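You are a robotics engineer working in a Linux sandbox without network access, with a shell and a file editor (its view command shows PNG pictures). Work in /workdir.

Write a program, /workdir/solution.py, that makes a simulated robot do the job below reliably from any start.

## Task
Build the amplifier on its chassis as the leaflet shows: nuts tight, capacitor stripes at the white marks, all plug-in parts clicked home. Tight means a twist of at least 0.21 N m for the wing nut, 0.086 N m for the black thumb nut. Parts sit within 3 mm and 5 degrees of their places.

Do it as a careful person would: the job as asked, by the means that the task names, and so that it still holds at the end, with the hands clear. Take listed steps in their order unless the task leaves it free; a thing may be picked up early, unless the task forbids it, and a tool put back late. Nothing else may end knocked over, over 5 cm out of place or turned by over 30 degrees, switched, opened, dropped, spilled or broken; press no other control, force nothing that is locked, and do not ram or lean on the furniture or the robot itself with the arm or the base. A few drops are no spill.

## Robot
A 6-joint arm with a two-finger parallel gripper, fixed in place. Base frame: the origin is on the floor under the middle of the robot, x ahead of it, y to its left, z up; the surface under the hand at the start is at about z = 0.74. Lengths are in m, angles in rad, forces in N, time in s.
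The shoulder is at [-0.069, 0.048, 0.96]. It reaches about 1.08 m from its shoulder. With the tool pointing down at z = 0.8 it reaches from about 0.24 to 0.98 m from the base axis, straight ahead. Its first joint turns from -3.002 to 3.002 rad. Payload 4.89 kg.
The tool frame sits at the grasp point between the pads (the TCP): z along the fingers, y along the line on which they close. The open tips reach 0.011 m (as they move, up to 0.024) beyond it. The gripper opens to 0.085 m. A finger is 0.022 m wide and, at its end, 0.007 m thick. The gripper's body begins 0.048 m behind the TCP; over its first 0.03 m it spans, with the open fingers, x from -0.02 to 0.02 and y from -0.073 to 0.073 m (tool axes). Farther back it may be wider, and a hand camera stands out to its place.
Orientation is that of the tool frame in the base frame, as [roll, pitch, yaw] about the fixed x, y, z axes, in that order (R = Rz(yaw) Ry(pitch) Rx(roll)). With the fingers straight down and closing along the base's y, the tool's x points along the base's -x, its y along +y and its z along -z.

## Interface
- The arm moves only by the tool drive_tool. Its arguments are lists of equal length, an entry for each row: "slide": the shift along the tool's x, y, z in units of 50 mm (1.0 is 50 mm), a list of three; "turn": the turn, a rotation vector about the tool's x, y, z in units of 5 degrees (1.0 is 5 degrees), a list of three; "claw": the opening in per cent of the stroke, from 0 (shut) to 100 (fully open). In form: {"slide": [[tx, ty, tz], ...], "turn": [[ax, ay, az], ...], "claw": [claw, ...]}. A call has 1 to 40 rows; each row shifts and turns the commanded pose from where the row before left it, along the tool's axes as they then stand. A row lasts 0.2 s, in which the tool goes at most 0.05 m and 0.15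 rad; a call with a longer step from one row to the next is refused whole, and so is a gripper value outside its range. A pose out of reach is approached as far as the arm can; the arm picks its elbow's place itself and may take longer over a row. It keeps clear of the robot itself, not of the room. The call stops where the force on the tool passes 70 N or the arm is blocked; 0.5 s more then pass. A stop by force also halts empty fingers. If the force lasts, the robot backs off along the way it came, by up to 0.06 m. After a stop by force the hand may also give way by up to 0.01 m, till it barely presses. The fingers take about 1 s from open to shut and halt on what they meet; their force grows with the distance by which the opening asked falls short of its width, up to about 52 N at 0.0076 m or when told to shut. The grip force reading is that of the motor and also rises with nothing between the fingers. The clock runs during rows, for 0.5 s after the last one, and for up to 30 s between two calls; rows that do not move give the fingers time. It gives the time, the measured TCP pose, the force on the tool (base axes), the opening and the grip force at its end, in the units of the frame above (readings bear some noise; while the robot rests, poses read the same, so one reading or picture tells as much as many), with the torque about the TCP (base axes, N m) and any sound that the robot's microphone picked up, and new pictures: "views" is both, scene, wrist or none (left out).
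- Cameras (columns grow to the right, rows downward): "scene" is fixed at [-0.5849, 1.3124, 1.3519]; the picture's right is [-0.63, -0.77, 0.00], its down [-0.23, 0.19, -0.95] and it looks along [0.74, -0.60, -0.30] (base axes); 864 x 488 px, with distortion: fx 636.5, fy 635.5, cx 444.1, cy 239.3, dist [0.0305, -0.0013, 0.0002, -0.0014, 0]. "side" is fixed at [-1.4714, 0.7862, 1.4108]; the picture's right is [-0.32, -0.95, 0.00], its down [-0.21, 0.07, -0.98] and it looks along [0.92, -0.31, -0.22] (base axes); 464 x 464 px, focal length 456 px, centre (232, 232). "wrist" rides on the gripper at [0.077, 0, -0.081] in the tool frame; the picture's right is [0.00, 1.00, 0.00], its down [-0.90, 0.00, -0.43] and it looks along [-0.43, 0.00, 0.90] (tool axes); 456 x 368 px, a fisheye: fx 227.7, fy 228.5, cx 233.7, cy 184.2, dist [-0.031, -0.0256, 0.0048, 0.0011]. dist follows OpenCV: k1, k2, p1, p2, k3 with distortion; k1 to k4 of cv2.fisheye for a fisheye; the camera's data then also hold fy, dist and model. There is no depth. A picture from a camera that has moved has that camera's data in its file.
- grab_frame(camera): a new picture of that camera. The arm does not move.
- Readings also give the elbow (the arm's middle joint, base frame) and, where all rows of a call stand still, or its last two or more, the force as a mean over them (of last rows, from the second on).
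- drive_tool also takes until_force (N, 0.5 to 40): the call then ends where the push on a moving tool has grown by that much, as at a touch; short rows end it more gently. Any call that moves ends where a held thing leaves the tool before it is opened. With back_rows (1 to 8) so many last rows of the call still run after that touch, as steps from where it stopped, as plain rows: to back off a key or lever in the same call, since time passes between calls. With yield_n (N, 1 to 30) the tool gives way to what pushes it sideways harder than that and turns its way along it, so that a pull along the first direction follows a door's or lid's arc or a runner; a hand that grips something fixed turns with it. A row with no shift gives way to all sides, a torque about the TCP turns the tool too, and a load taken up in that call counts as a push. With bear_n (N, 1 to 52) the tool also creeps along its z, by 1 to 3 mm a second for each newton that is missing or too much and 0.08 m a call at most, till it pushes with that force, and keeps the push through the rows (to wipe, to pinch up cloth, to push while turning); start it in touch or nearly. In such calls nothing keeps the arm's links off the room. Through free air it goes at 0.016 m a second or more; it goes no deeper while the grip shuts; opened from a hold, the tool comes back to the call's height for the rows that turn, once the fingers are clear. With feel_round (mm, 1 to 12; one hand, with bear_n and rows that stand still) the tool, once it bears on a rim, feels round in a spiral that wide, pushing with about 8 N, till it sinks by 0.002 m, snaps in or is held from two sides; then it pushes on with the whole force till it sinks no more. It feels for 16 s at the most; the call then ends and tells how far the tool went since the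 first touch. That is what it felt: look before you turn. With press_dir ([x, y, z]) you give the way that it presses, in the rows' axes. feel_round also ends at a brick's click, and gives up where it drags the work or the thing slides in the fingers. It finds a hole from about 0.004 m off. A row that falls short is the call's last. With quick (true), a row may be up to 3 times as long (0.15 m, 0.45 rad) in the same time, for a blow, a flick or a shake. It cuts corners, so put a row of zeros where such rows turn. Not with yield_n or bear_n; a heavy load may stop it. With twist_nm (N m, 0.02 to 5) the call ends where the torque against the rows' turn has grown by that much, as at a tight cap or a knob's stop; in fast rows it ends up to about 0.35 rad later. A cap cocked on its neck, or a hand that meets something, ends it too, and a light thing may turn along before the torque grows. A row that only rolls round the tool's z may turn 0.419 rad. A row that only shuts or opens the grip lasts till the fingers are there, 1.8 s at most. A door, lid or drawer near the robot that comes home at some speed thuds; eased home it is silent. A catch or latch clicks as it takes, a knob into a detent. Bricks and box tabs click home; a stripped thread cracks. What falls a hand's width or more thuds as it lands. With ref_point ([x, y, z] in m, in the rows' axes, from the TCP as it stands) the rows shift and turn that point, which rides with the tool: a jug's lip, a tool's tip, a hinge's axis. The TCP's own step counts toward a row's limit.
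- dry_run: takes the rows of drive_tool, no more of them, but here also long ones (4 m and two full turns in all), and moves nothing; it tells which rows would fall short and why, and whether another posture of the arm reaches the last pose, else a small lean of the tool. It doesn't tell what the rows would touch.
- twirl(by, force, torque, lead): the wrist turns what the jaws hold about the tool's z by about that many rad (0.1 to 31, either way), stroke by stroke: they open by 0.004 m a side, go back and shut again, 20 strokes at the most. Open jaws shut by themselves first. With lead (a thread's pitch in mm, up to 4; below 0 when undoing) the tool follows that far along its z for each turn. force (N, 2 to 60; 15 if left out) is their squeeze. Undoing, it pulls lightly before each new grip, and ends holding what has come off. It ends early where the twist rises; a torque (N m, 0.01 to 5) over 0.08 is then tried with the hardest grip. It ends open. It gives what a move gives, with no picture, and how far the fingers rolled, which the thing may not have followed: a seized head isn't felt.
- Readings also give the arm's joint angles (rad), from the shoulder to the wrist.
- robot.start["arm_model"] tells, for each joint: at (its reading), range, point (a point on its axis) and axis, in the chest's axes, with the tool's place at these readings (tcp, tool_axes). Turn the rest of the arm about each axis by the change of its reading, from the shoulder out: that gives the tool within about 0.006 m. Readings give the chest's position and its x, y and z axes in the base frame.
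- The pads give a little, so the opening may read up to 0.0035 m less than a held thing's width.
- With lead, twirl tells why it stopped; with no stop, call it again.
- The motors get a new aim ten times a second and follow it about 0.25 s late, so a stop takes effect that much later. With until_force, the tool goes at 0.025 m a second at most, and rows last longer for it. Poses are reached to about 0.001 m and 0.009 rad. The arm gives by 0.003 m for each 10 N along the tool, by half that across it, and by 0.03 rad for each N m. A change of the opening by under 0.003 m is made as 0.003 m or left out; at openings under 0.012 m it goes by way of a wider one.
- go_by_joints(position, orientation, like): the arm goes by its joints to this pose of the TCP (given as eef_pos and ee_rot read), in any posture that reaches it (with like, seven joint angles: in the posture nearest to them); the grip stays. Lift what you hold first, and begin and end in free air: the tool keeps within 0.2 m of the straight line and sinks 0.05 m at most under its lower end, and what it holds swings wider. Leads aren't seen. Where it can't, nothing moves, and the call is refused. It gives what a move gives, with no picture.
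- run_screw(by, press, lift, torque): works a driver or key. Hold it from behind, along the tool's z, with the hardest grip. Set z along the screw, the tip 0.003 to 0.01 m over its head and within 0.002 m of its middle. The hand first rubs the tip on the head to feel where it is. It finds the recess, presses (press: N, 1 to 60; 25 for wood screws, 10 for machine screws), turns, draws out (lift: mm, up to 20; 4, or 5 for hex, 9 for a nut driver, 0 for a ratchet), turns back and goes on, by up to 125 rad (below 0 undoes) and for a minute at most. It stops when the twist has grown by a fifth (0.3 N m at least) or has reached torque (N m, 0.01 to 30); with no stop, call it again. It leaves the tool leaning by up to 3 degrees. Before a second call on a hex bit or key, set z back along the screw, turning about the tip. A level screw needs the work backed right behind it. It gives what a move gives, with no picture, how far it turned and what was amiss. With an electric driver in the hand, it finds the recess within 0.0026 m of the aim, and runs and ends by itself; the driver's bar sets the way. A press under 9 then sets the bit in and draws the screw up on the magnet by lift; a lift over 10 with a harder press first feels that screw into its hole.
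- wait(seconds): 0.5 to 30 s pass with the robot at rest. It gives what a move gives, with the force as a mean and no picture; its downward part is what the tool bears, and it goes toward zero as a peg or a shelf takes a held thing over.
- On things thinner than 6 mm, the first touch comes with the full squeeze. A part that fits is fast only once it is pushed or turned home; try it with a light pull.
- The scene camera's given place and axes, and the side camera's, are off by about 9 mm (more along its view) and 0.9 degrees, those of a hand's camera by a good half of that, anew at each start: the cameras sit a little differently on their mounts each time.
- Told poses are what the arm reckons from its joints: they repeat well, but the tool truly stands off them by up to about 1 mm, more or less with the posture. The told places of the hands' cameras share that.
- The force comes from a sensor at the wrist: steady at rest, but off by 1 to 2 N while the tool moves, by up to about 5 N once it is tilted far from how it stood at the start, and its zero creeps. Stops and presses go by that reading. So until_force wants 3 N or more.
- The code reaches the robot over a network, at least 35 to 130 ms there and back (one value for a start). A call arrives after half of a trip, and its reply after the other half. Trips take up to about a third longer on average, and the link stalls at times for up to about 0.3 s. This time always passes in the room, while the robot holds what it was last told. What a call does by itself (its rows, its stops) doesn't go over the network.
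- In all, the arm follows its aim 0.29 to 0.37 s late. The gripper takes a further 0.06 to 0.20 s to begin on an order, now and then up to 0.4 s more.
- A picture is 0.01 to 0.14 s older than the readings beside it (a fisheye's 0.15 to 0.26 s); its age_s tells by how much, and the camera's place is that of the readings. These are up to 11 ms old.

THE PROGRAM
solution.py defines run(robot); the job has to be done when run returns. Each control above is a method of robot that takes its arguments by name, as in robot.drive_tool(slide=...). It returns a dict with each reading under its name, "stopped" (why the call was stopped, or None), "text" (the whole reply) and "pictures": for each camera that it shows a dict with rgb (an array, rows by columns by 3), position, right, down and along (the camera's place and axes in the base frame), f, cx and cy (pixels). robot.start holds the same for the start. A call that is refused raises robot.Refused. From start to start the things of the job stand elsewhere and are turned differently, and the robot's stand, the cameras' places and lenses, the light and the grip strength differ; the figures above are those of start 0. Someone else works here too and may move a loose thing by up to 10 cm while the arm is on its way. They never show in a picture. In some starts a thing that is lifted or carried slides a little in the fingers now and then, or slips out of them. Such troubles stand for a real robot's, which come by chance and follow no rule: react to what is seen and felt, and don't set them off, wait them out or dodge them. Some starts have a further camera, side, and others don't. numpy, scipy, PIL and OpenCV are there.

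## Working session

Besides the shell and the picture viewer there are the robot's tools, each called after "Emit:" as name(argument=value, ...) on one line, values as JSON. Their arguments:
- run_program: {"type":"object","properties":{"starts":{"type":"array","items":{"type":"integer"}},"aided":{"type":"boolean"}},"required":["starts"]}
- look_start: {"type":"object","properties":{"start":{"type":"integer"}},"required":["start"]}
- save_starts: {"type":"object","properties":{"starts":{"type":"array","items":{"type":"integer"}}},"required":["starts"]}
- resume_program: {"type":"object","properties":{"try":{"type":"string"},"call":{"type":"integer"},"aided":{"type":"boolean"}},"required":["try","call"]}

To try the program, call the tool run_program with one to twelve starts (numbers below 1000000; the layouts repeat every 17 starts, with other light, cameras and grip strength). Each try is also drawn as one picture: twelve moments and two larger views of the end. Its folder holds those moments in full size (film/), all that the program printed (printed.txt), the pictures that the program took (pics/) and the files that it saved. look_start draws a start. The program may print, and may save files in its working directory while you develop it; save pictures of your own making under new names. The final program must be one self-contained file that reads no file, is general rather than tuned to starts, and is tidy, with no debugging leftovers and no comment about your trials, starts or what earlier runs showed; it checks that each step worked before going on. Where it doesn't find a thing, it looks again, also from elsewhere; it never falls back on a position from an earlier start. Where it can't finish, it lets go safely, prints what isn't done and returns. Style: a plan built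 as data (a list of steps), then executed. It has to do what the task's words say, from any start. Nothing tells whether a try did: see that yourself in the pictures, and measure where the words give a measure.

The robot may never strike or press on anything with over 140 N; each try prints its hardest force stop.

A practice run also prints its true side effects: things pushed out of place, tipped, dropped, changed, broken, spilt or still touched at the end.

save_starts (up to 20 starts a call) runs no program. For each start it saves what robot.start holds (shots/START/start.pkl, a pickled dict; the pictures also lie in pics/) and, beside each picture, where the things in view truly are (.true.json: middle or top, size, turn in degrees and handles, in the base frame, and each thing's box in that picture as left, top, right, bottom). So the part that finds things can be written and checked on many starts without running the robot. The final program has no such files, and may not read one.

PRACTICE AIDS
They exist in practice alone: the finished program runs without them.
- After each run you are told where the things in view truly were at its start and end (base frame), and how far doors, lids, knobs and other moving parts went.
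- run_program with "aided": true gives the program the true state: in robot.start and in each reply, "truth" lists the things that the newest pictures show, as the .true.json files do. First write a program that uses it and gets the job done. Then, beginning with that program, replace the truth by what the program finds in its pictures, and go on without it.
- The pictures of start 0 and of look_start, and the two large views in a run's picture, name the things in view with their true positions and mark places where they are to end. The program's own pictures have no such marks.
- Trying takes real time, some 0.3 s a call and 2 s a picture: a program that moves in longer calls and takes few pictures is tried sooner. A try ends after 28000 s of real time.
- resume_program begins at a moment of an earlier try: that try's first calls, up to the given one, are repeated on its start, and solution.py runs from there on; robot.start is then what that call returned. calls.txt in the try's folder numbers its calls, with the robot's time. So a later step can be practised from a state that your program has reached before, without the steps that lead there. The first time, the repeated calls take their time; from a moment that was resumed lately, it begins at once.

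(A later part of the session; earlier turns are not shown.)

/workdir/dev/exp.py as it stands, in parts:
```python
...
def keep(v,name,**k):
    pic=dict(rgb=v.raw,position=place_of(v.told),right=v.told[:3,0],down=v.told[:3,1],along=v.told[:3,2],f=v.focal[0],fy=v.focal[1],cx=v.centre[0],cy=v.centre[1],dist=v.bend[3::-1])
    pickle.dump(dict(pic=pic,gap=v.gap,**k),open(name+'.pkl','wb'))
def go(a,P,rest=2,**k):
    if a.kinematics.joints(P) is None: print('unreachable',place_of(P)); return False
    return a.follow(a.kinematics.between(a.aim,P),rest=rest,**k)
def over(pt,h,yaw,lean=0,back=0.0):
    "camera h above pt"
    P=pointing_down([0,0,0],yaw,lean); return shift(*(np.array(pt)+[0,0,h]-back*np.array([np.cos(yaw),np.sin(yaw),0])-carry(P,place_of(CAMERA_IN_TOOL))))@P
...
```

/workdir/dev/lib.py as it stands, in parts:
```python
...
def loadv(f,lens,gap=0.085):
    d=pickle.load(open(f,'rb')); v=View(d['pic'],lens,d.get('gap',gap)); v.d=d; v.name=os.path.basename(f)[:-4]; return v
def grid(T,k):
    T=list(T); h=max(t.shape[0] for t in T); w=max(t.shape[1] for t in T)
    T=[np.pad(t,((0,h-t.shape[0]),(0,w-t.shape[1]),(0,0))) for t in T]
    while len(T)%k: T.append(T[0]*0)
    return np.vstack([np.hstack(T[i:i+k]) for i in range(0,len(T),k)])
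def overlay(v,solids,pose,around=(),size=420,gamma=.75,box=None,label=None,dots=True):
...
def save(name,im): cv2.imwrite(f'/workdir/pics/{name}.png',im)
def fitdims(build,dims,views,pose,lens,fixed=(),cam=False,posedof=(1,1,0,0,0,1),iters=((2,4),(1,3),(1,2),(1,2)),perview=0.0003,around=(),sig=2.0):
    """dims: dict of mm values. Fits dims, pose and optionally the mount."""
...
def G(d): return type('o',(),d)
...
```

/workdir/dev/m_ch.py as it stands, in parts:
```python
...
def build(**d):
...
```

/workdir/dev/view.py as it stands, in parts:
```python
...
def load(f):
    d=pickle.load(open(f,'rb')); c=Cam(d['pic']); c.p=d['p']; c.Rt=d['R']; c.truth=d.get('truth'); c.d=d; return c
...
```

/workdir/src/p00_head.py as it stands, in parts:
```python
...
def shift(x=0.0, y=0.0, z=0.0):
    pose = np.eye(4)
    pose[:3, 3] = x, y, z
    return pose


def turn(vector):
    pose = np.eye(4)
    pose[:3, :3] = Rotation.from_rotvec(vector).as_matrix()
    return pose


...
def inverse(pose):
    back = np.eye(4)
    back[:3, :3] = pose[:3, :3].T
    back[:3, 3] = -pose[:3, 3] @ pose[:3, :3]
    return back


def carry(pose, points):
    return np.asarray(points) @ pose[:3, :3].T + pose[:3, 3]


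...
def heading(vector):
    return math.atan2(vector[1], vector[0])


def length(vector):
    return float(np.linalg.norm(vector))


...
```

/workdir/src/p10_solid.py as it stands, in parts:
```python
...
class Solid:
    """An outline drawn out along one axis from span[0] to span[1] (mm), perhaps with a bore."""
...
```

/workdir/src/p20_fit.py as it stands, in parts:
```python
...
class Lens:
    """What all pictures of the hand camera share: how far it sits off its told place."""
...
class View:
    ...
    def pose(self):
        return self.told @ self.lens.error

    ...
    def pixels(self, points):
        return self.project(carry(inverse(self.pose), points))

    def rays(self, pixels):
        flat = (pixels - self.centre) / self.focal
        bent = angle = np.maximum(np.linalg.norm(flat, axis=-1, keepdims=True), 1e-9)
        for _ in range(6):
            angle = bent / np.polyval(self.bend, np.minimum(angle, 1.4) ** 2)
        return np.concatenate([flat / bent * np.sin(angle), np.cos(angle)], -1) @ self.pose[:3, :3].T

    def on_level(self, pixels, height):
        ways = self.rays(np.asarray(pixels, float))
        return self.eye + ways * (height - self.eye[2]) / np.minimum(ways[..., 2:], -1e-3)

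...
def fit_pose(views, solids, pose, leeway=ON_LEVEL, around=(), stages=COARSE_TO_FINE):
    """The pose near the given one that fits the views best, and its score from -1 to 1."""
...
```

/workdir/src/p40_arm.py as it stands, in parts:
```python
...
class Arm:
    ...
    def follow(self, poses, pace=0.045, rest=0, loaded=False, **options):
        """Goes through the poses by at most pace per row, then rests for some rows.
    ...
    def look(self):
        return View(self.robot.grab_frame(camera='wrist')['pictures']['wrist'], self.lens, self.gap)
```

View /workdir/pics/a.png

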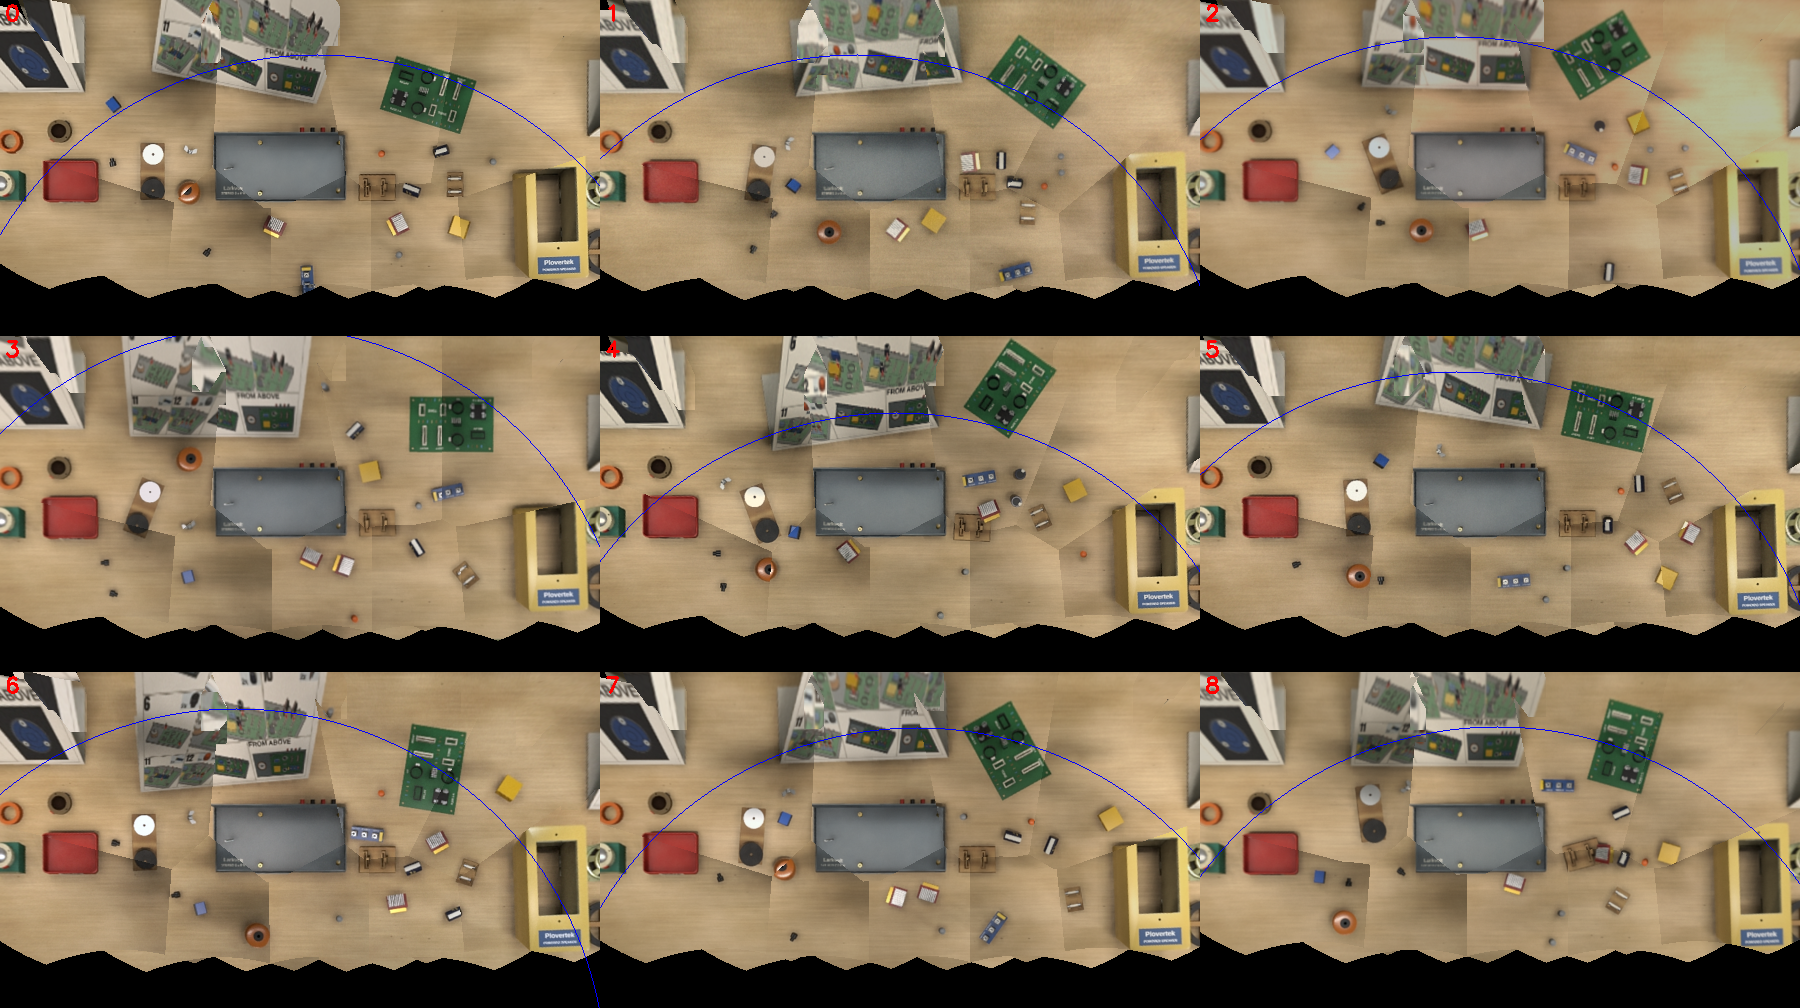

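View /workdir/pics/b.png

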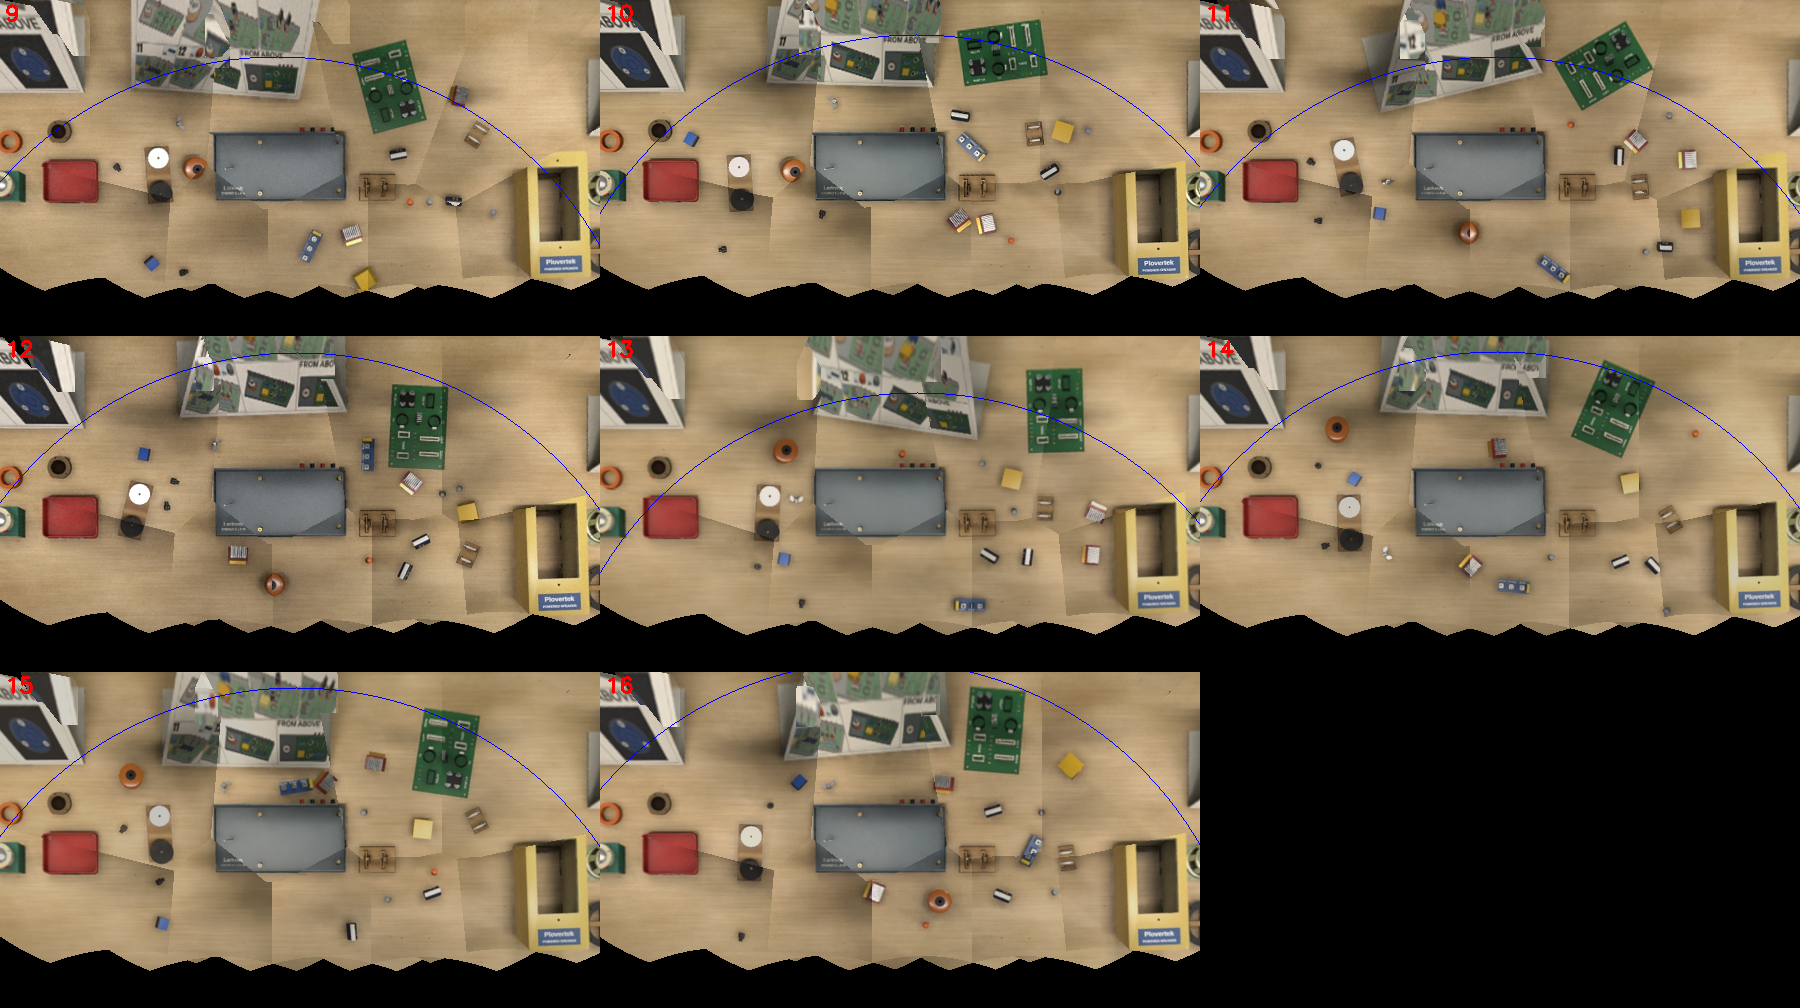

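```bash
cd /workdir && ls runs/004_start0/*.pkl | sed 's/.*\///; s/_.*//' | sort | uniq -c | tr '\n' ' '; python - <<'E'
import pickle
for t in pickle.load(open('/workdir/data/4/truth.pkl','rb')): print({k:v for k,v in t.items() if k not in('box',)})
E
```

```text
      4 cap1       4 cap2       4 card1       4 card2       4 cover       4 ctrl       4 disc       4 fuse       4 knob       4 nut1       4 nut2       4 oknob       4 pad       4 rack       3 relay       4 ring       4 wing {'name': 'rubber pad', 'centre': [0.274, 0.678, 0.762], 'size': [0.056, 0.056, 0.004], 'yaw': -25.0, 'tilt': 0, 'foot_top_z': [0.76, 0.764]}
{'name': 'ring transformer', 'centre': [0.203, 0.608, 0.755], 'size': [0.058, 0.058, 0.03], 'yaw': 113.0, 'tilt': 0, 'foot_top_z': [0.74, 0.77]}
{'name': 'clamp disc', 'centre': [0.31, 0.756, 0.762], 'size': [0.048, 0.048, 0.004], 'yaw': -25.0, 'tilt': 0, 'foot_top_z': [0.76, 0.764]}
{'name': 'green main board', 'centre': [0.956, 0.499, 0.753], 'size': [0.21, 0.14, 0.026], 'yaw': 10.0, 'tilt': 0, 'foot_top_z': [0.74, 0.766]}
{'name': 'wing nut', 'centre': [0.284, 0.834, 0.746], 'size': [0.032, 0.012, 0.016], 'yaw': 4.0, 'tilt': 90, 'foot_top_z': [0.74, 0.752]}
{'name': 'black thumb nut', 'centre': [0.096, 0.652, 0.748], 'size': [0.016, 0.016, 0.02], 'yaw': -140.0, 'tilt': 90, 'foot_top_z': [0.74, 0.756]}
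{'name': 'black thumb nut', 'centre': [0.144, 0.723, 0.748], 'size': [0.016, 0.016, 0.02], 'yaw': 135.0, 'tilt': 90, 'foot_top_z': [0.74, 0.756]}
{'name': 'yellow fuse cover', 'centre': [0.888, 0.202, 0.749], 'size': [0.045, 0.045, 0.019], 'yaw': -19.0, 'tilt': 0, 'foot_top_z': [0.74, 0.759]}
{'name': 'blue relay', 'centre': [0.32, 0.623, 0.746], 'size': [0.029, 0.013, 0.027], 'yaw': -147.0, 'tilt': 90, 'foot_top_z': [0.74, 0.753]}
{'name': 'striped capacitor', 'centre': [0.816, 0.33, 0.76], 'size': [0.025, 0.025, 0.04], 'yaw': 8.0, 'tilt': 0, 'foot_top_z': [0.74, 0.78]}
{'name': 'striped capacitor', 'centre': [0.767, 0.293, 0.76], 'size': [0.025, 0.025, 0.04], 'yaw': -80.0, 'tilt': 0, 'foot_top_z': [0.74, 0.78]}
{'name': 'red amplifier card', 'centre': [0.384, 0.494, 0.747], 'size': [0.015, 0.05, 0.044], 'yaw': 174.0, 'tilt': 90, 'foot_top_z': [0.74, 0.755]}
{'name': 'red amplifier card', 'centre': [0.701, 0.317, 0.75], 'size': [0.015, 0.05, 0.044], 'yaw': 42.0, 'tilt': 100, 'foot_top_z': [0.737, 0.764]}
{'name': 'blue control board', 'centre': [0.741, 0.391, 0.755], 'size': [0.08, 0.03, 0.031], 'yaw': -35.0, 'tilt': 0, 'foot_top_z': [0.74, 0.771]}
{'name': 'grey ribbed knob', 'centre': [0.431, 0.219, 0.748], 'size': [0.016, 0.016, 0.016], 'yaw': 91.0, 'tilt': 0, 'foot_top_z': [0.74, 0.756]}
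{'name': 'grey ribbed knob', 'centre': [0.551, 0.252, 0.748], 'size': [0.016, 0.016, 0.016], 'yaw': -53.0, 'tilt': 0, 'foot_top_z': [0.74, 0.756]}
{'name': 'white ceramic fuse', 'centre': [0.774, 0.201, 0.753], 'size': [0.032, 0.006, 0.006], 'yaw': -21.0, 'tilt': 14, 'foot_top_z': [0.749, 0.757]}
{'name': 'white ceramic fuse', 'centre': [0.786, 0.231, 0.753], 'size': [0.032, 0.006, 0.006], 'yaw': -21.0, 'tilt': 14, 'foot_top_z': [0.749, 0.757]}
```

```bash
cd /workdir && cat > solution.py <<'E'
import sys; sys.path.insert(0,'/workdir/dev')
from exp import *
def run(robot):
    a=Arm(robot); C,a.lens.error=pickle.load(open('/workdir/data/4/cal.pkl','rb'))
    a.follow([shift(0,0,HIGH-a.pose[2,3])@a.pose])
    yaw=heading(C[:3,1])
    for name,p,h in (('rest',[.292,.717,.74],.17),('cap',[.79,.31,.74],.165),('rack',[.67,.315,.74],.16),('fuse',[.78,.216,.74],.14)):
        for i,(dy,lean,back) in enumerate(((0,0,0),(0,.6,.09),(1.4,.4,.07),(-1.4,.4,.07))):
            if name=='rest' and dy>0: dy=2.5
            if go(a,over(p,h,yaw+dy,lean,back)): keep(a.look(),f'{name}_{i}')
            a.follow([shift(0,0,.06)@a.aim])
    for i,(x,y,dy,lean) in enumerate(((0,-.05,0,.5),(-.35,0.05,-.8,.4),(.35,0.05,.8,.4),(-.3,.2,-1.5,.3))):
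        a.follow([shift(0,0,HIGH-a.aim[2,3])@a.aim])
        if go(a,over(carry(C,[x,y,0]),.42,yaw+dy,lean)): keep(a.look(),f'leaf_{i}')
E
```

```text
(no output)
```

Emit:
run_program(starts=[4])

```text
start 4: the program ran to its end; ended at 100 s after 57 calls; force stops 0; side effects: none; picture: runs/011_start4/film.png
truly, at the start (base frame, m): rubber pad middle [0.274, 0.678, 0.762], turned -25.0 degrees; ring transformer middle [0.203, 0.608, 0.755], turned 113.0 degrees; clamp disc middle [0.31, 0.756, 0.762], turned -25.0 degrees; green main board middle [0.956, 0.499, 0.753], turned 10.0 degrees; wing nut middle [0.284, 0.834, 0.746], turned 4.0 degrees; black thumb nut middle [0.096, 0.652, 0.748], turned -140.0 degrees; black thumb nut middle [0.144, 0.723, 0.748], turned 135.0 degrees; yellow fuse cover middle [0.888, 0.202, 0.749], turned -19.0 degrees; blue relay middle [0.32, 0.623, 0.746], turned -147.0 degrees; striped capacitor middle [0.816, 0.33, 0.76], turned 8.0 degrees; striped capacitor middle [0.767, 0.293, 0.76], turned -80.0 degrees; red amplifier card middle [0.384, 0.494, 0.747], turned 174.0 degrees; red amplifier card middle [0.701, 0.317, 0.75], turned 42.0 degrees; blue control board middle [0.741, 0.391, 0.755], turned -35.0 degrees; grey ribbed knob middle [0.431, 0.219, 0.748], turned 91.0 degrees; grey ribbed knob middle [0.551, 0.252, 0.748], turned -53.0 degrees
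truly, at the end (base frame, m): rubber pad middle [0.274, 0.678, 0.762], turned -25.0 degrees; ring transformer middle [0.203, 0.608, 0.755], turned 113.0 degrees; clamp disc middle [0.31, 0.756, 0.762], turned -25.0 degrees; green main board middle [0.956, 0.499, 0.753], turned 10.0 degrees; wing nut middle [0.284, 0.834, 0.746], turned 4.0 degrees; black thumb nut middle [0.096, 0.652, 0.748], turned -140.0 degrees; black thumb nut middle [0.144, 0.723, 0.748], turned 135.0 degrees; white ceramic fuse middle [0.774, 0.201, 0.753], turned -21.0 degrees; white ceramic fuse middle [0.786, 0.231, 0.753], turned -21.0 degrees; yellow fuse cover middle [0.888, 0.202, 0.749], turned -19.0 degrees; blue relay middle [0.32, 0.623, 0.746], turned -147.0 degrees; striped capacitor middle [0.816, 0.33, 0.76], turned 8.0 degrees; striped capacitor middle [0.767, 0.293, 0.76], turned -80.0 degrees; red amplifier card middle [0.384, 0.494, 0.747], turned 174.0 degrees; red amplifier card middle [0.701, 0.317, 0.75], turned 42.0 degrees; blue control board middle [0.741, 0.391, 0.755], turned -35.0 degrees
unreachable [0.4141 0.8039 1.1146]
unreachable [0.5265 0.8119 1.1042]
```

```bash
cd /workdir && ls runs/011_start4/*.pkl | xargs -n1 basename | tr '\n' ' '; cat > dev/t.py <<'E'
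from lib import *
import glob
lens=Lens(); C,lens.error=pickle.load(open('/workdir/data/4/cal.pkl','rb'))
T=[]
for n,p,h in (('rest',[.292,.717,.75],105),('cap',[.79,.31,.76],75),('rack',[.67,.315,.75],90),('fuse',[.78,.216,.75],60)):
    for i in range(4):
        f=f'/workdir/runs/011_start4/{n}_{i}.pkl'
        if not os.path.exists(f): T.append(np.zeros((400,400,3),np.uint8)); continue
        v=loadv(f,lens); T.append(overlay(v,CHASSIS,C,size=400,box=(v.pixels(np.array(p)),h),dots=False))
save('a',grid(T,4))
E
cd dev; python t.py
```

```text
cap_0.pkl cap_1.pkl cap_2.pkl cap_3.pkl fuse_0.pkl fuse_1.pkl fuse_2.pkl fuse_3.pkl leaf_0.pkl leaf_2.pkl rack_0.pkl rack_1.pkl rack_2.pkl rack_3.pkl rest_0.pkl rest_1.pkl rest_2.pkl rest_3.pkl 
```

View /workdir/pics/a.png

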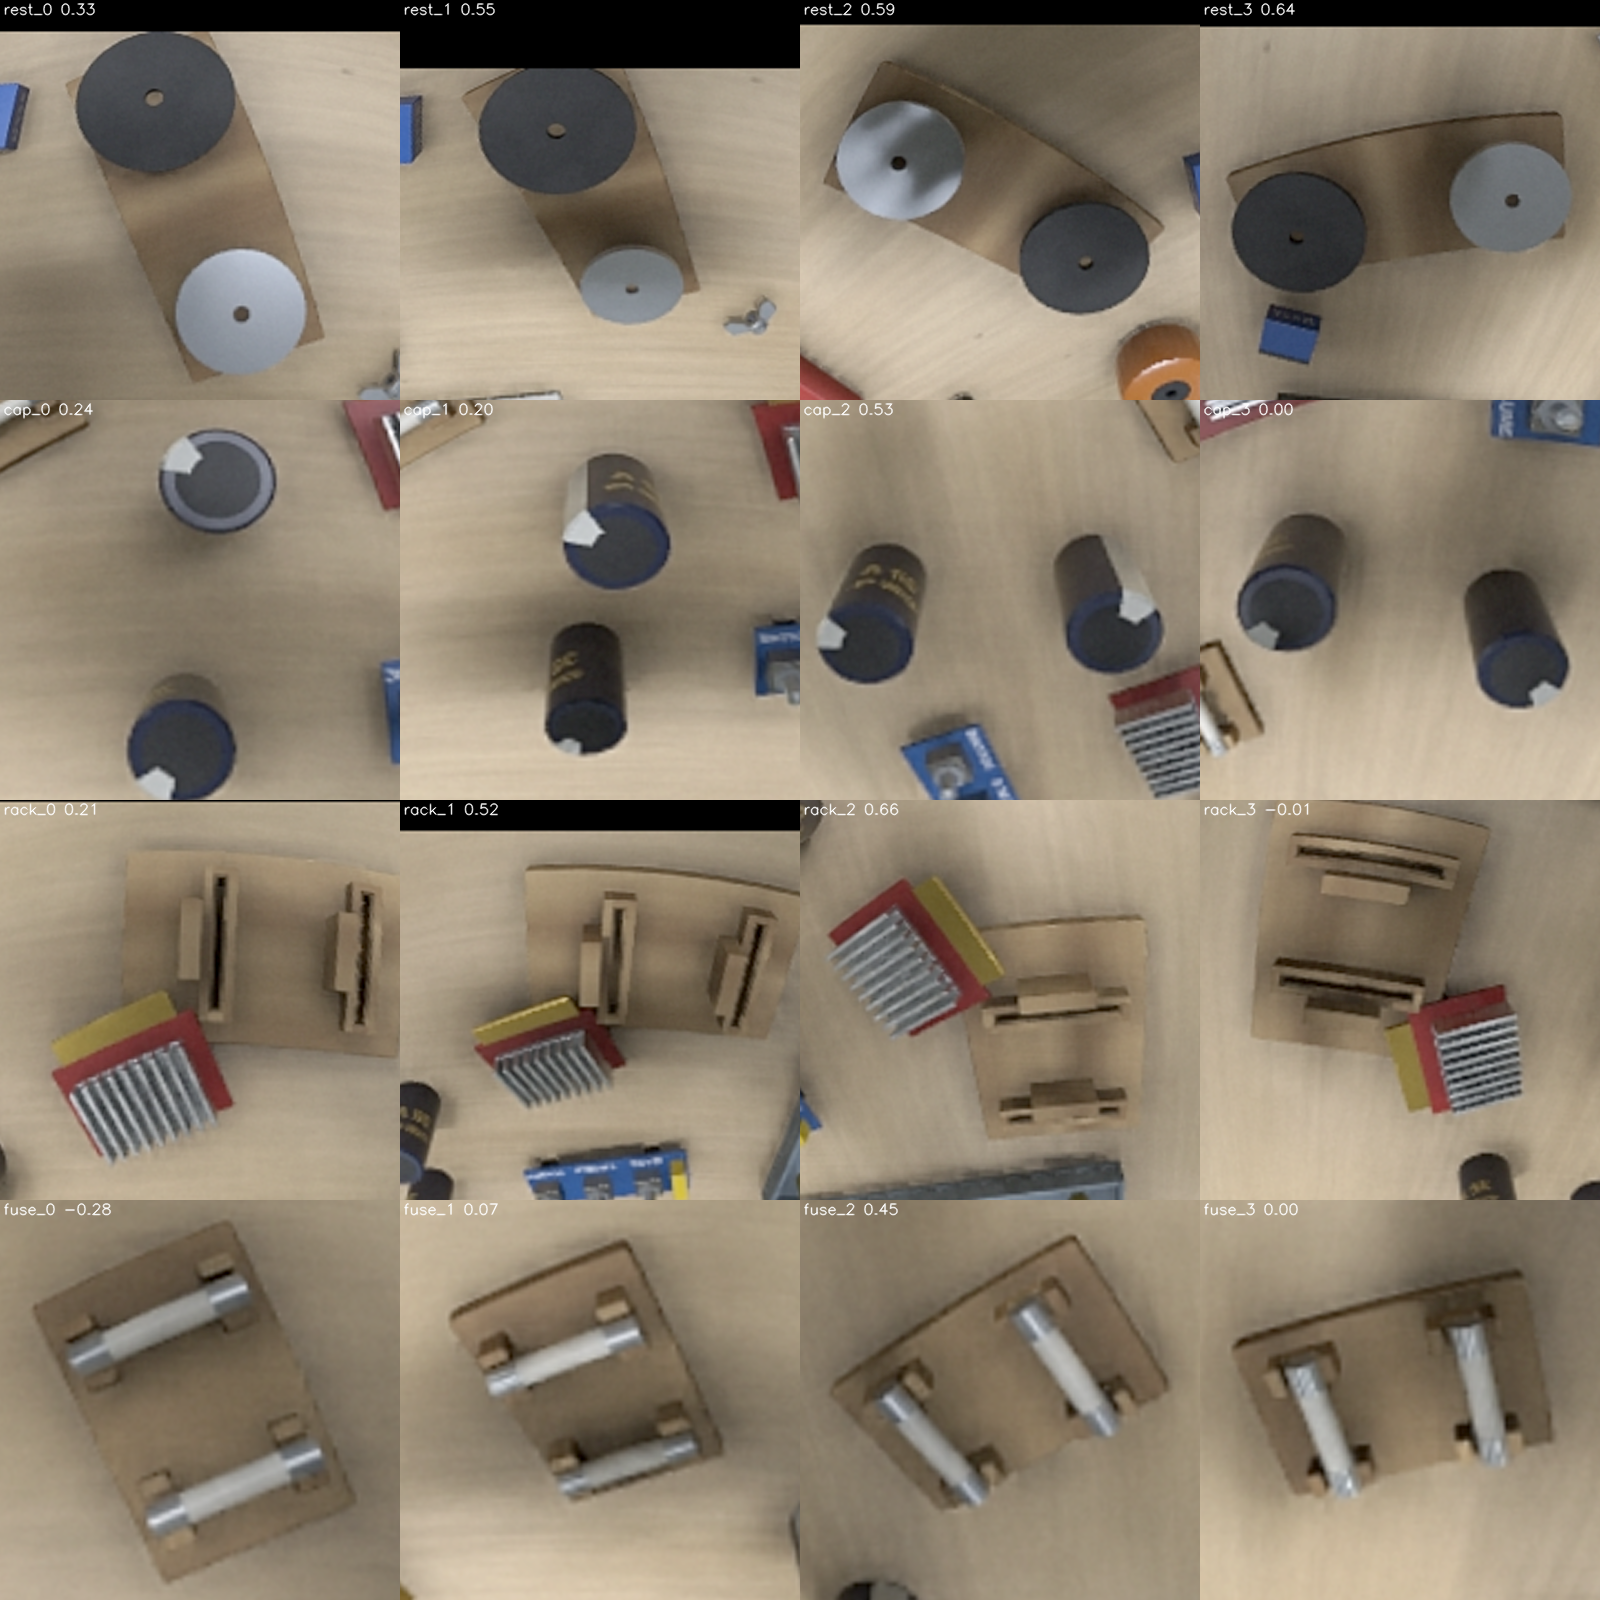

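```bash
cd /workdir && cat > dev/m_fix.py <<'E'
from lib import *
import glob
r='/workdir/runs/011_start4/'
lens=Lens(); C,lens.error=pickle.load(open('/workdir/data/4/cal.pkl','rb'))
def views(k): return [loadv(f,lens) for f in sorted(glob.glob(r+k+'_*.pkl'))]
I=[]
def do(k,build,dims,P,fixed=(),show=(1,3)):
    V=views(k)
    _,P,_=fitdims(build,dims,V,P,lens,fixed=list(dims),iters=((3,4),(2,4),),perview=0)
    dims,P,off=fitdims(build,dims,V,P,lens,fixed=fixed,iters=((2,3),(1.5,3),(1,3),(1,2),(1,2)),perview=.0001,sig=1.5)
    for i in show: I.append(overlay(V[i],build(**dims),shift(*off[i])@P,size=500))
def rest(**d):
    g=G(d); return [Solid('wood',(g.W,g.L),(0,g.t)),Solid('black',56,(g.z-4,g.z),(0,-g.y1),bore=6),Solid('steel',48,(g.z-4,g.z),(0,g.y2),bore=6)]
do('rest',rest,dict(W=60,L=140,t=3,z=24,y1=43,y2=43),shift(.292,.717,.74)@turn(-25*DEG*Z))
def fuse(**d):
    g=G(d); S=[Solid('wood',(g.W,g.L),(0,g.t))]
    for y in(-g.y,g.y):
        S+=[Solid('white',g.d,(-g.a,g.a),(y,g.z),axis=0)]+[Solid('steel',g.D,sp,(y,g.z),axis=0) for sp in((-g.b,-g.a),(g.a,g.b))]
        S+=[Solid('wood',(g.cw,g.cl),(g.t,g.ch),(sx*g.cx,y+sy*g.cy)) for sx in(-1,1) for sy in(-1,1)]
    return S
do('fuse',fuse,dict(W=40,L=56,t=3,y=16,d=6,D=6.2,a=10,b=16,z=13,cw=5,cl=4,ch=13,cx=13,cy=5),shift(.78,.216,.74)@turn(-21*DEG*Z),show=(0,1,2,3))
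def cap(**d):
    g=G(d); return [Solid('navy',g.D,(0,g.z)),Solid('white',(g.t,g.w),(g.s0,g.z+.1),(12.6-g.t/2,0)),Solid('white',(g.tt,g.tw),(g.z,g.z+.2),(g.tx,0))]
do('cap',cap,dict(D=25,z=40,t=1.5,w=8,s0=2,tt=7,tw=6,tx=9),shift(.767,.293,.74)@turn(-80*DEG*Z),show=(0,1,2),fixed=('t',))
def rack(**d):
    g=G(d); S=[Solid('wood',(g.W,g.L),(0,g.t))]
    for x in(g.x1,g.x2): S+=[Solid('wood',(g.sw,g.sl),(g.t,g.sh),(x,0),bore=(g.bw,g.bl)),Solid('wood',(g.kw,g.kl),(g.t,g.kh),(x+g.kx,0))]
    return S
do('rack',rack,dict(W=90,L=62,t=3,x1=-24,x2=16,sw=8,sl=47,sh=10,bw=2.5,bl=41,kw=6,kl=24,kh=18,kx=7.5),shift(.668,.316,.74)@turn(-47*DEG*Z),show=(0,1,2))
save('a',grid(I,4))
save('b',np.hstack([cv2.resize(v.raw[...,::-1],None,fx=2,fy=2) for v in views('leaf')]))
E
cd dev; python m_fix.py
```

```text
rms 0.474 score 0.56 pose [ 0.2928  0.7175  0.74    0.      0.     -0.4291] mount [-0.     -0.0016 -0.0079  0.0002  0.0017  0.0106] off sd mm [0. 0. 0.]

rms 0.177 score 0.65 pose [ 0.2929  0.7175  0.74    0.     -0.     -0.4275] mount [-0.     -0.0016 -0.0079  0.0002  0.0017  0.0106] off sd mm [0.121  0.141  0.0255]
W=60.00, L=139.83(±0.2), t=7.21(±0.2), z=23.64, y1=43.08, y2=42.91
rms 0.715 score 0.1 pose [ 0.7808  0.2158  0.74   -0.     -0.     -0.3787] mount [-0.     -0.0016 -0.0079  0.0002  0.0017  0.0106] off sd mm [0. 0. 0.]

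rms 0.289 score 0.26 pose [ 0.7806  0.2157  0.74   -0.     -0.     -0.3727] mount [-0.     -0.0016 -0.0079  0.0002  0.0017  0.0106] off sd mm [0.0771 0.0495 0.0264]
W=39.69, L=60.01, t=5.65, y=15.95, d=5.53, D=6.24, a=9.43, b=15.98, z=13.78, cw=5.75, cl=3.00, ch=13.44(±0.2), cx=13.03, cy=5.38
rms 0.788 score -0.01 pose [ 0.7671  0.293   0.74    0.      0.     -1.3412] mount [-0.     -0.0016 -0.0079  0.0002  0.0017  0.0106] off sd mm [0. 0. 0.]

rms 0.347 score -0.11 pose [ 0.7671  0.2928  0.74    0.     -0.     -1.3686] mount [-0.     -0.0016 -0.0079  0.0002  0.0017  0.0106] off sd mm [0.0567 0.0746 0.0218]
D=24.07, z=39.81(±0.2), w=8.33(±0.3), s0=3.17(±1.2), tt=5.95(±0.2), tw=6.93(±0.3), tx=8.53
rms 0.874 score -0.26 pose [ 0.6673  0.3153  0.74   -0.      0.     -0.9524] mount [-0.     -0.0016 -0.0079  0.0002  0.0017  0.0106] off sd mm [0. 0. 0.]

rms 0.392 score -0.16 pose [ 0.6662  0.3148  0.74   -0.     -0.     -0.9027] mount [-0.     -0.0016 -0.0079  0.0002  0.0017  0.0106] off sd mm [0.037  0.0248 0.0056]
W=95.23(±0.3), L=61.96(±0.3), t=6.79(±0.3), x1=-26.53(±0.2), x2=14.72(±0.2), sw=8.72(±0.2), sl=45.84(±0.5), sh=12.67(±0.2), bw=3.91(±0.2), bl=40.37(±0.8), kw=3.93(±0.3), kl=22.93(±0.6), kh=17.37(±0.3), kx=8.53(±0.2)
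```

View /workdir/pics/a.png

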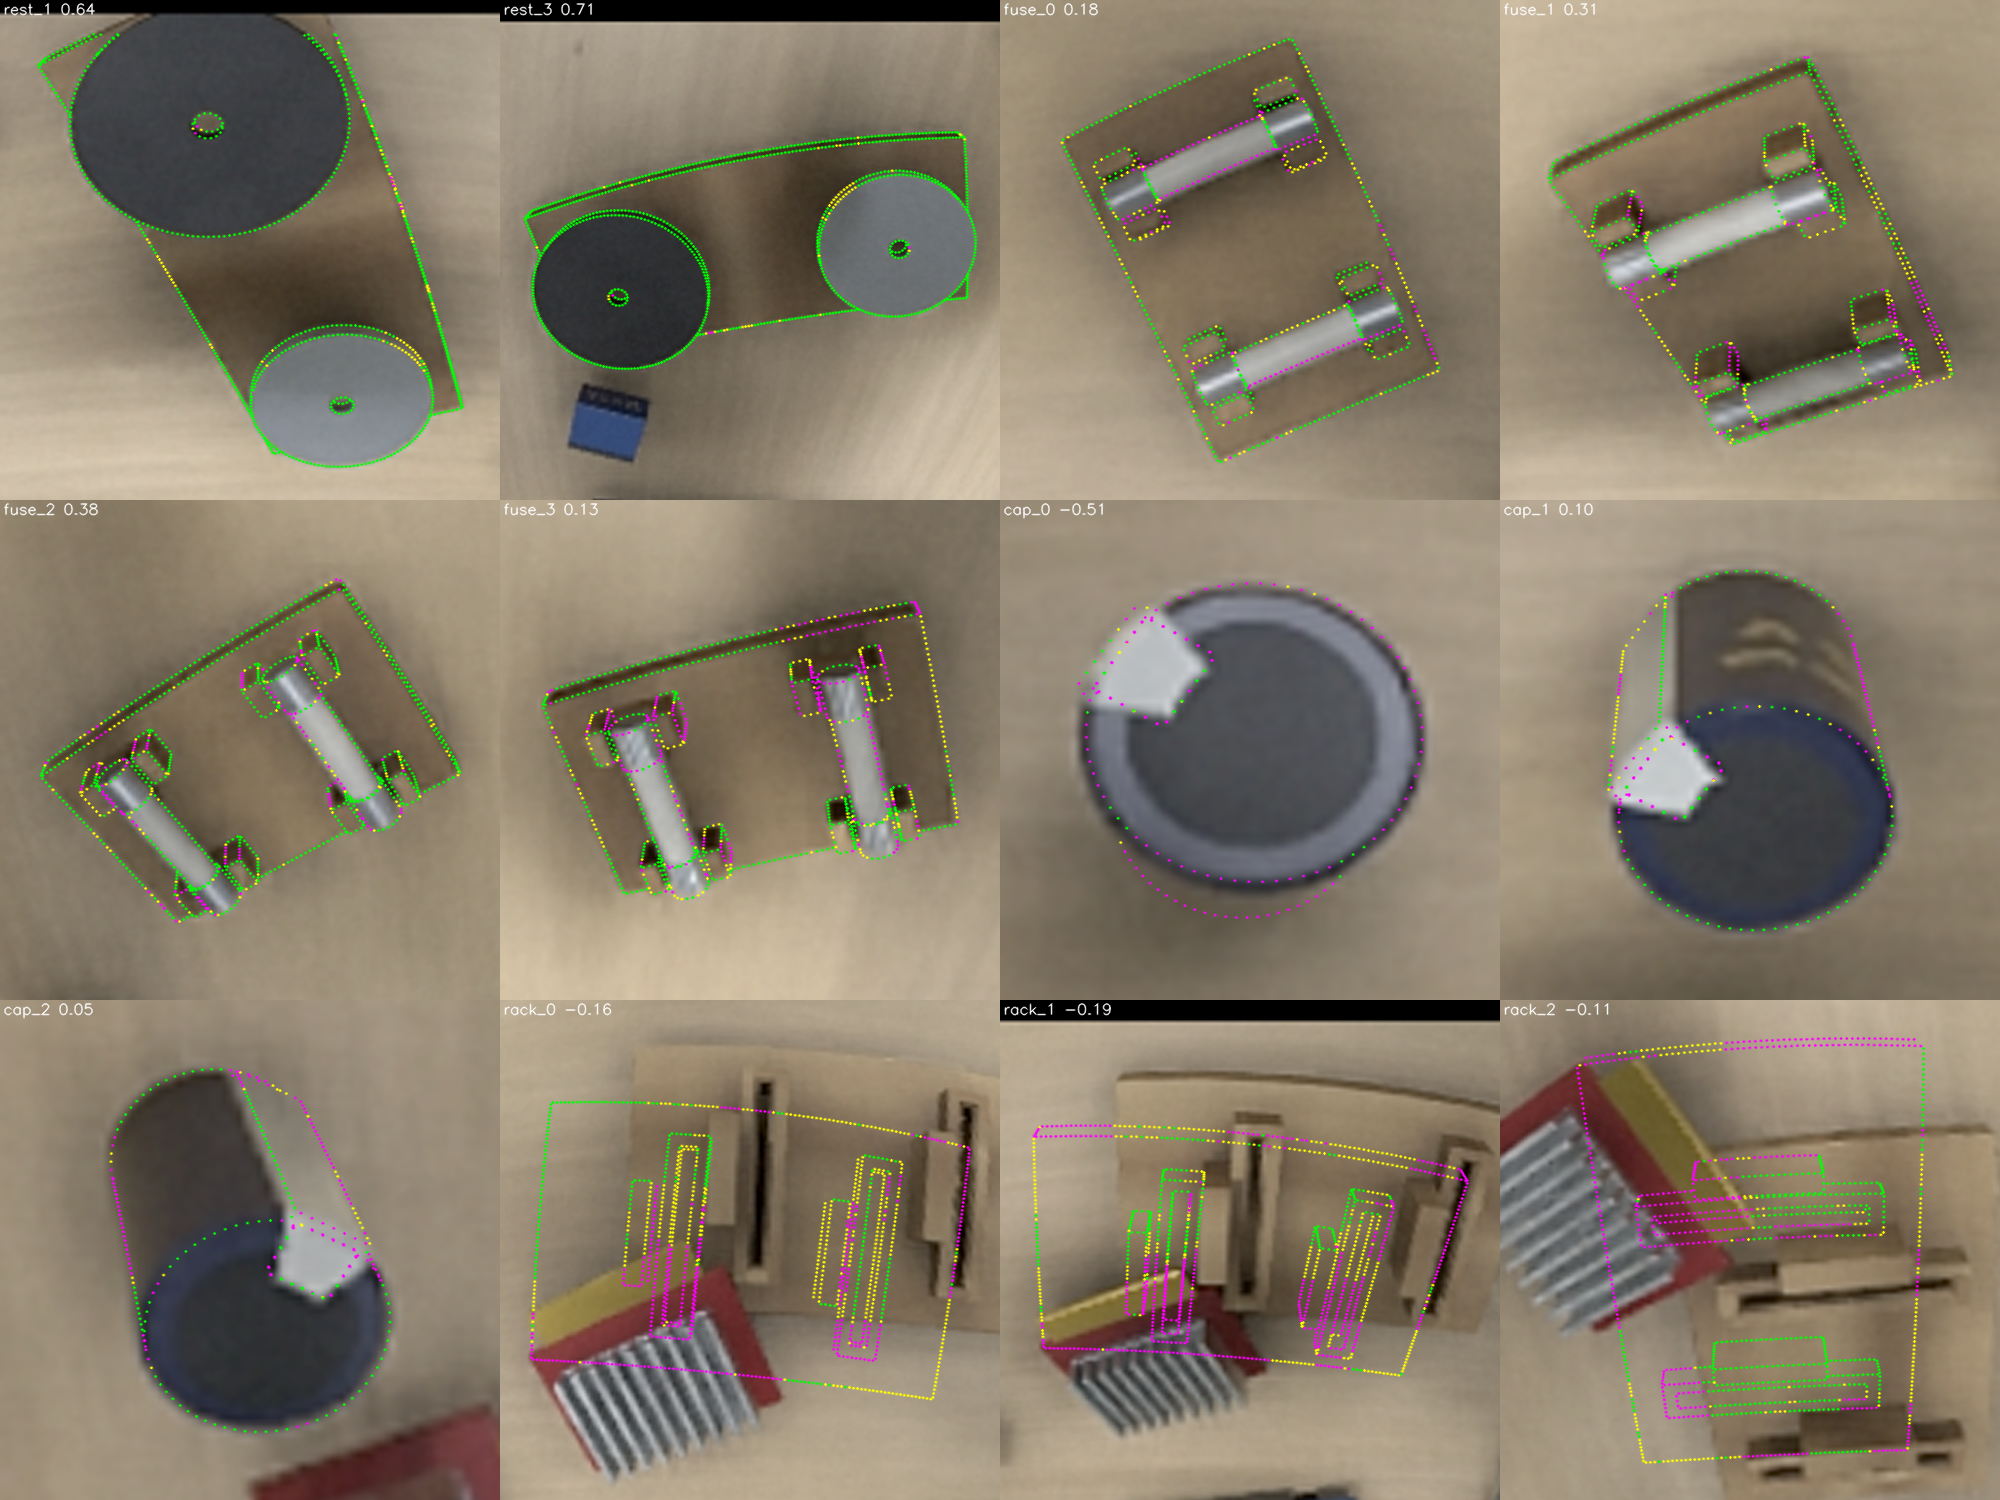

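View /workdir/pics/b.png

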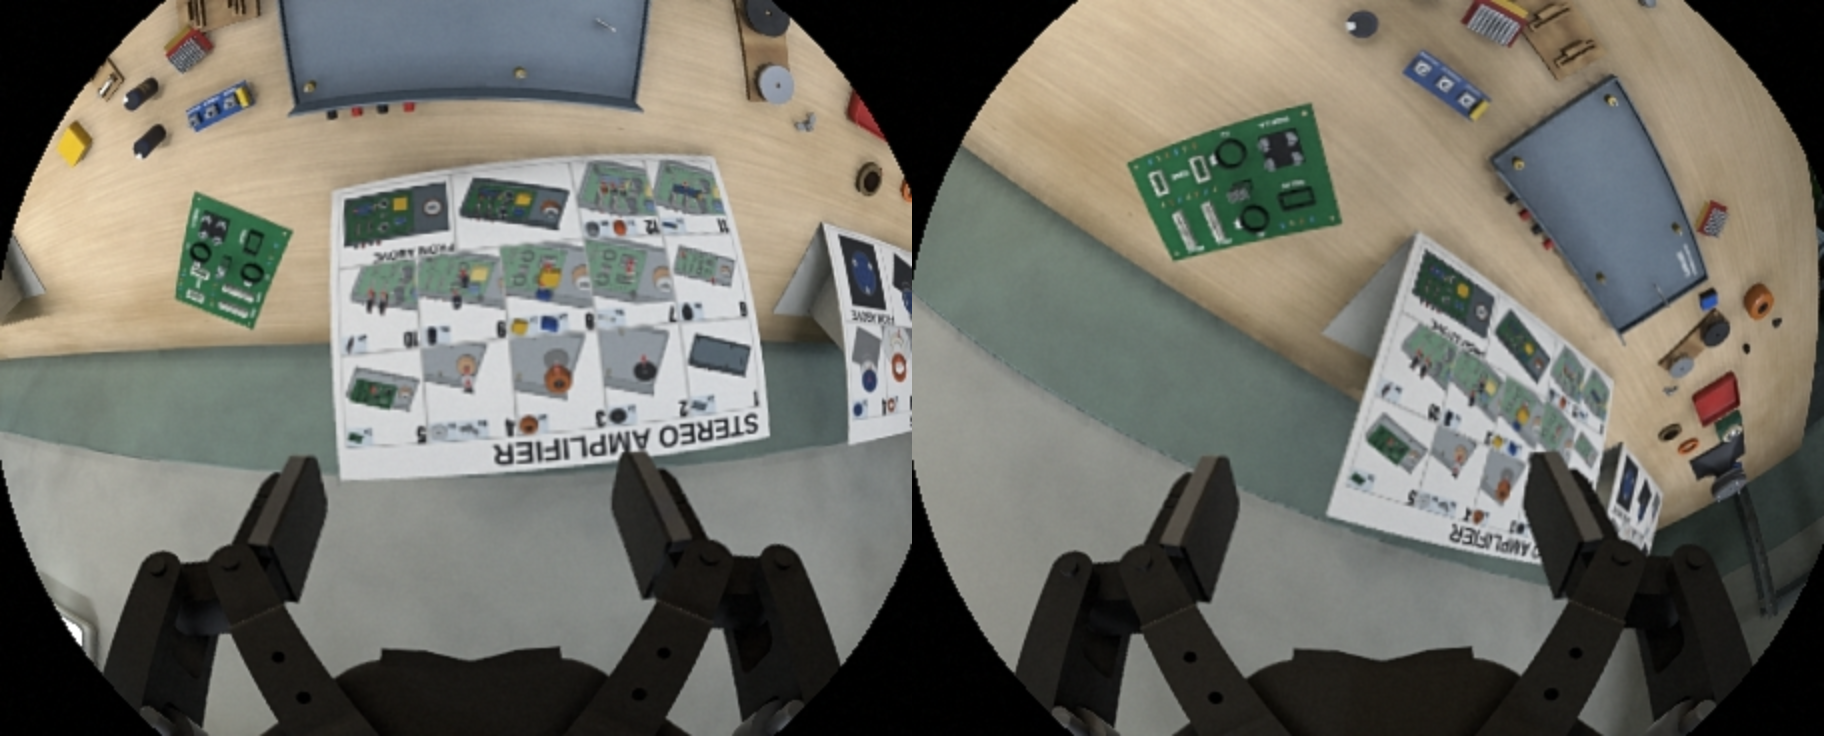

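```bash
cd /workdir && cat > dev/t.py <<'E'
exec(open('m_fix.py').read().split("def rest")[0])
def rack(**d):
    g=G(d); S=[Solid('wood',(g.W,g.L),(0,g.t))]
    for x in(g.x1,g.x2): S+=[Solid('wood',(g.sw,g.sl),(g.t,g.sh),(x,0),bore=(g.bw,g.bl)),Solid('wood',(g.kw,g.kl),(g.t,g.kh),(x+g.kx,0))]
    return S
v=views('rack')[0]
d=dict(W=90,L=64,t=6,x1=-24,x2=16,sw=8,sl=47,sh=13,bw=2.5,bl=41,kw=6,kl=24,kh=20,kx=7.5)
best=max((fit_pose(views('rack')[:2],rack(**d),shift(.668+dx,.316+dy,.74)@turn(-47*DEG*Z),stages=((3,5),(2,4))) for dx,dy in((-.025,.008),(-.022,.003),(-.028,.004),(-.025,-.002))),key=lambda f:f[1])
do('rack',rack,d,best[0],show=(0,1,2))
def leaf(**d):
    g=G(d); return [Solid('white',[(g.h*.02,0),(g.h,g.d),(g.h*.02,g.b)],(-g.w,g.w),axis=1)]
V=views('leaf')
from scipy.optimize import least_squares
def tri(p):
    A=[];b=[]
    for v,q in zip(V,p):
        r=v.rays(np.array(q)/2.); M=np.eye(3)-np.outer(r,r); A.append(M); b.append(M@v.eye)
    return carry(inverse(C),np.linalg.lstsq(np.vstack(A),np.concatenate(b),rcond=None)[0])
pts=[tri(p) for p in([(333,190),(1417-912,232)],[(341,480),(1328-912,515)],[(715,156),(1614-912,375)])]
print(np.array(pts),length(pts[0]-pts[1]),length(pts[0]-pts[2]))
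print(carry(inverse(C),V[1].on_level(np.array([1323-912,333])/2,.74)),carry(inverse(C),V[0].on_level(np.array([[333,190],[715,156]])/2,.74)))
save('a',grid(I,3))
E
cd dev; python t.py
```

```text
rms 0.904 score 0.04 pose [ 0.6407  0.3205  0.74    0.      0.     -0.8354] mount [-0.     -0.0016 -0.0079  0.0002  0.0017  0.0106] off sd mm [0. 0. 0.]

rms 0.281 score 0.28 pose [ 0.6431  0.3178  0.74    0.      0.     -0.8329] mount [-0.     -0.0016 -0.0079  0.0002  0.0017  0.0106] off sd mm [0.0756 0.1044 0.017 ]
W=89.54, L=63.93, t=7.68(±0.2), x1=-27.97, x2=12.71, sw=9.63, sl=48.65(±0.2), sh=15.74(±0.2), bw=3.25, bl=42.87(±0.3), kw=5.94, kl=23.80(±0.2), kh=23.54(±0.2), kx=7.87
[[ 0.1433  0.1924  0.0051]
 [ 0.122   0.3366  0.2673]
 [-0.2764  0.1297 -0.003 ]] 0.2999724989737785 0.4244237936986675
[0.113  0.3819 0.001 ] [[ 0.145   0.1941  0.0005]
 [-0.2768  0.133   0.0007]]
```

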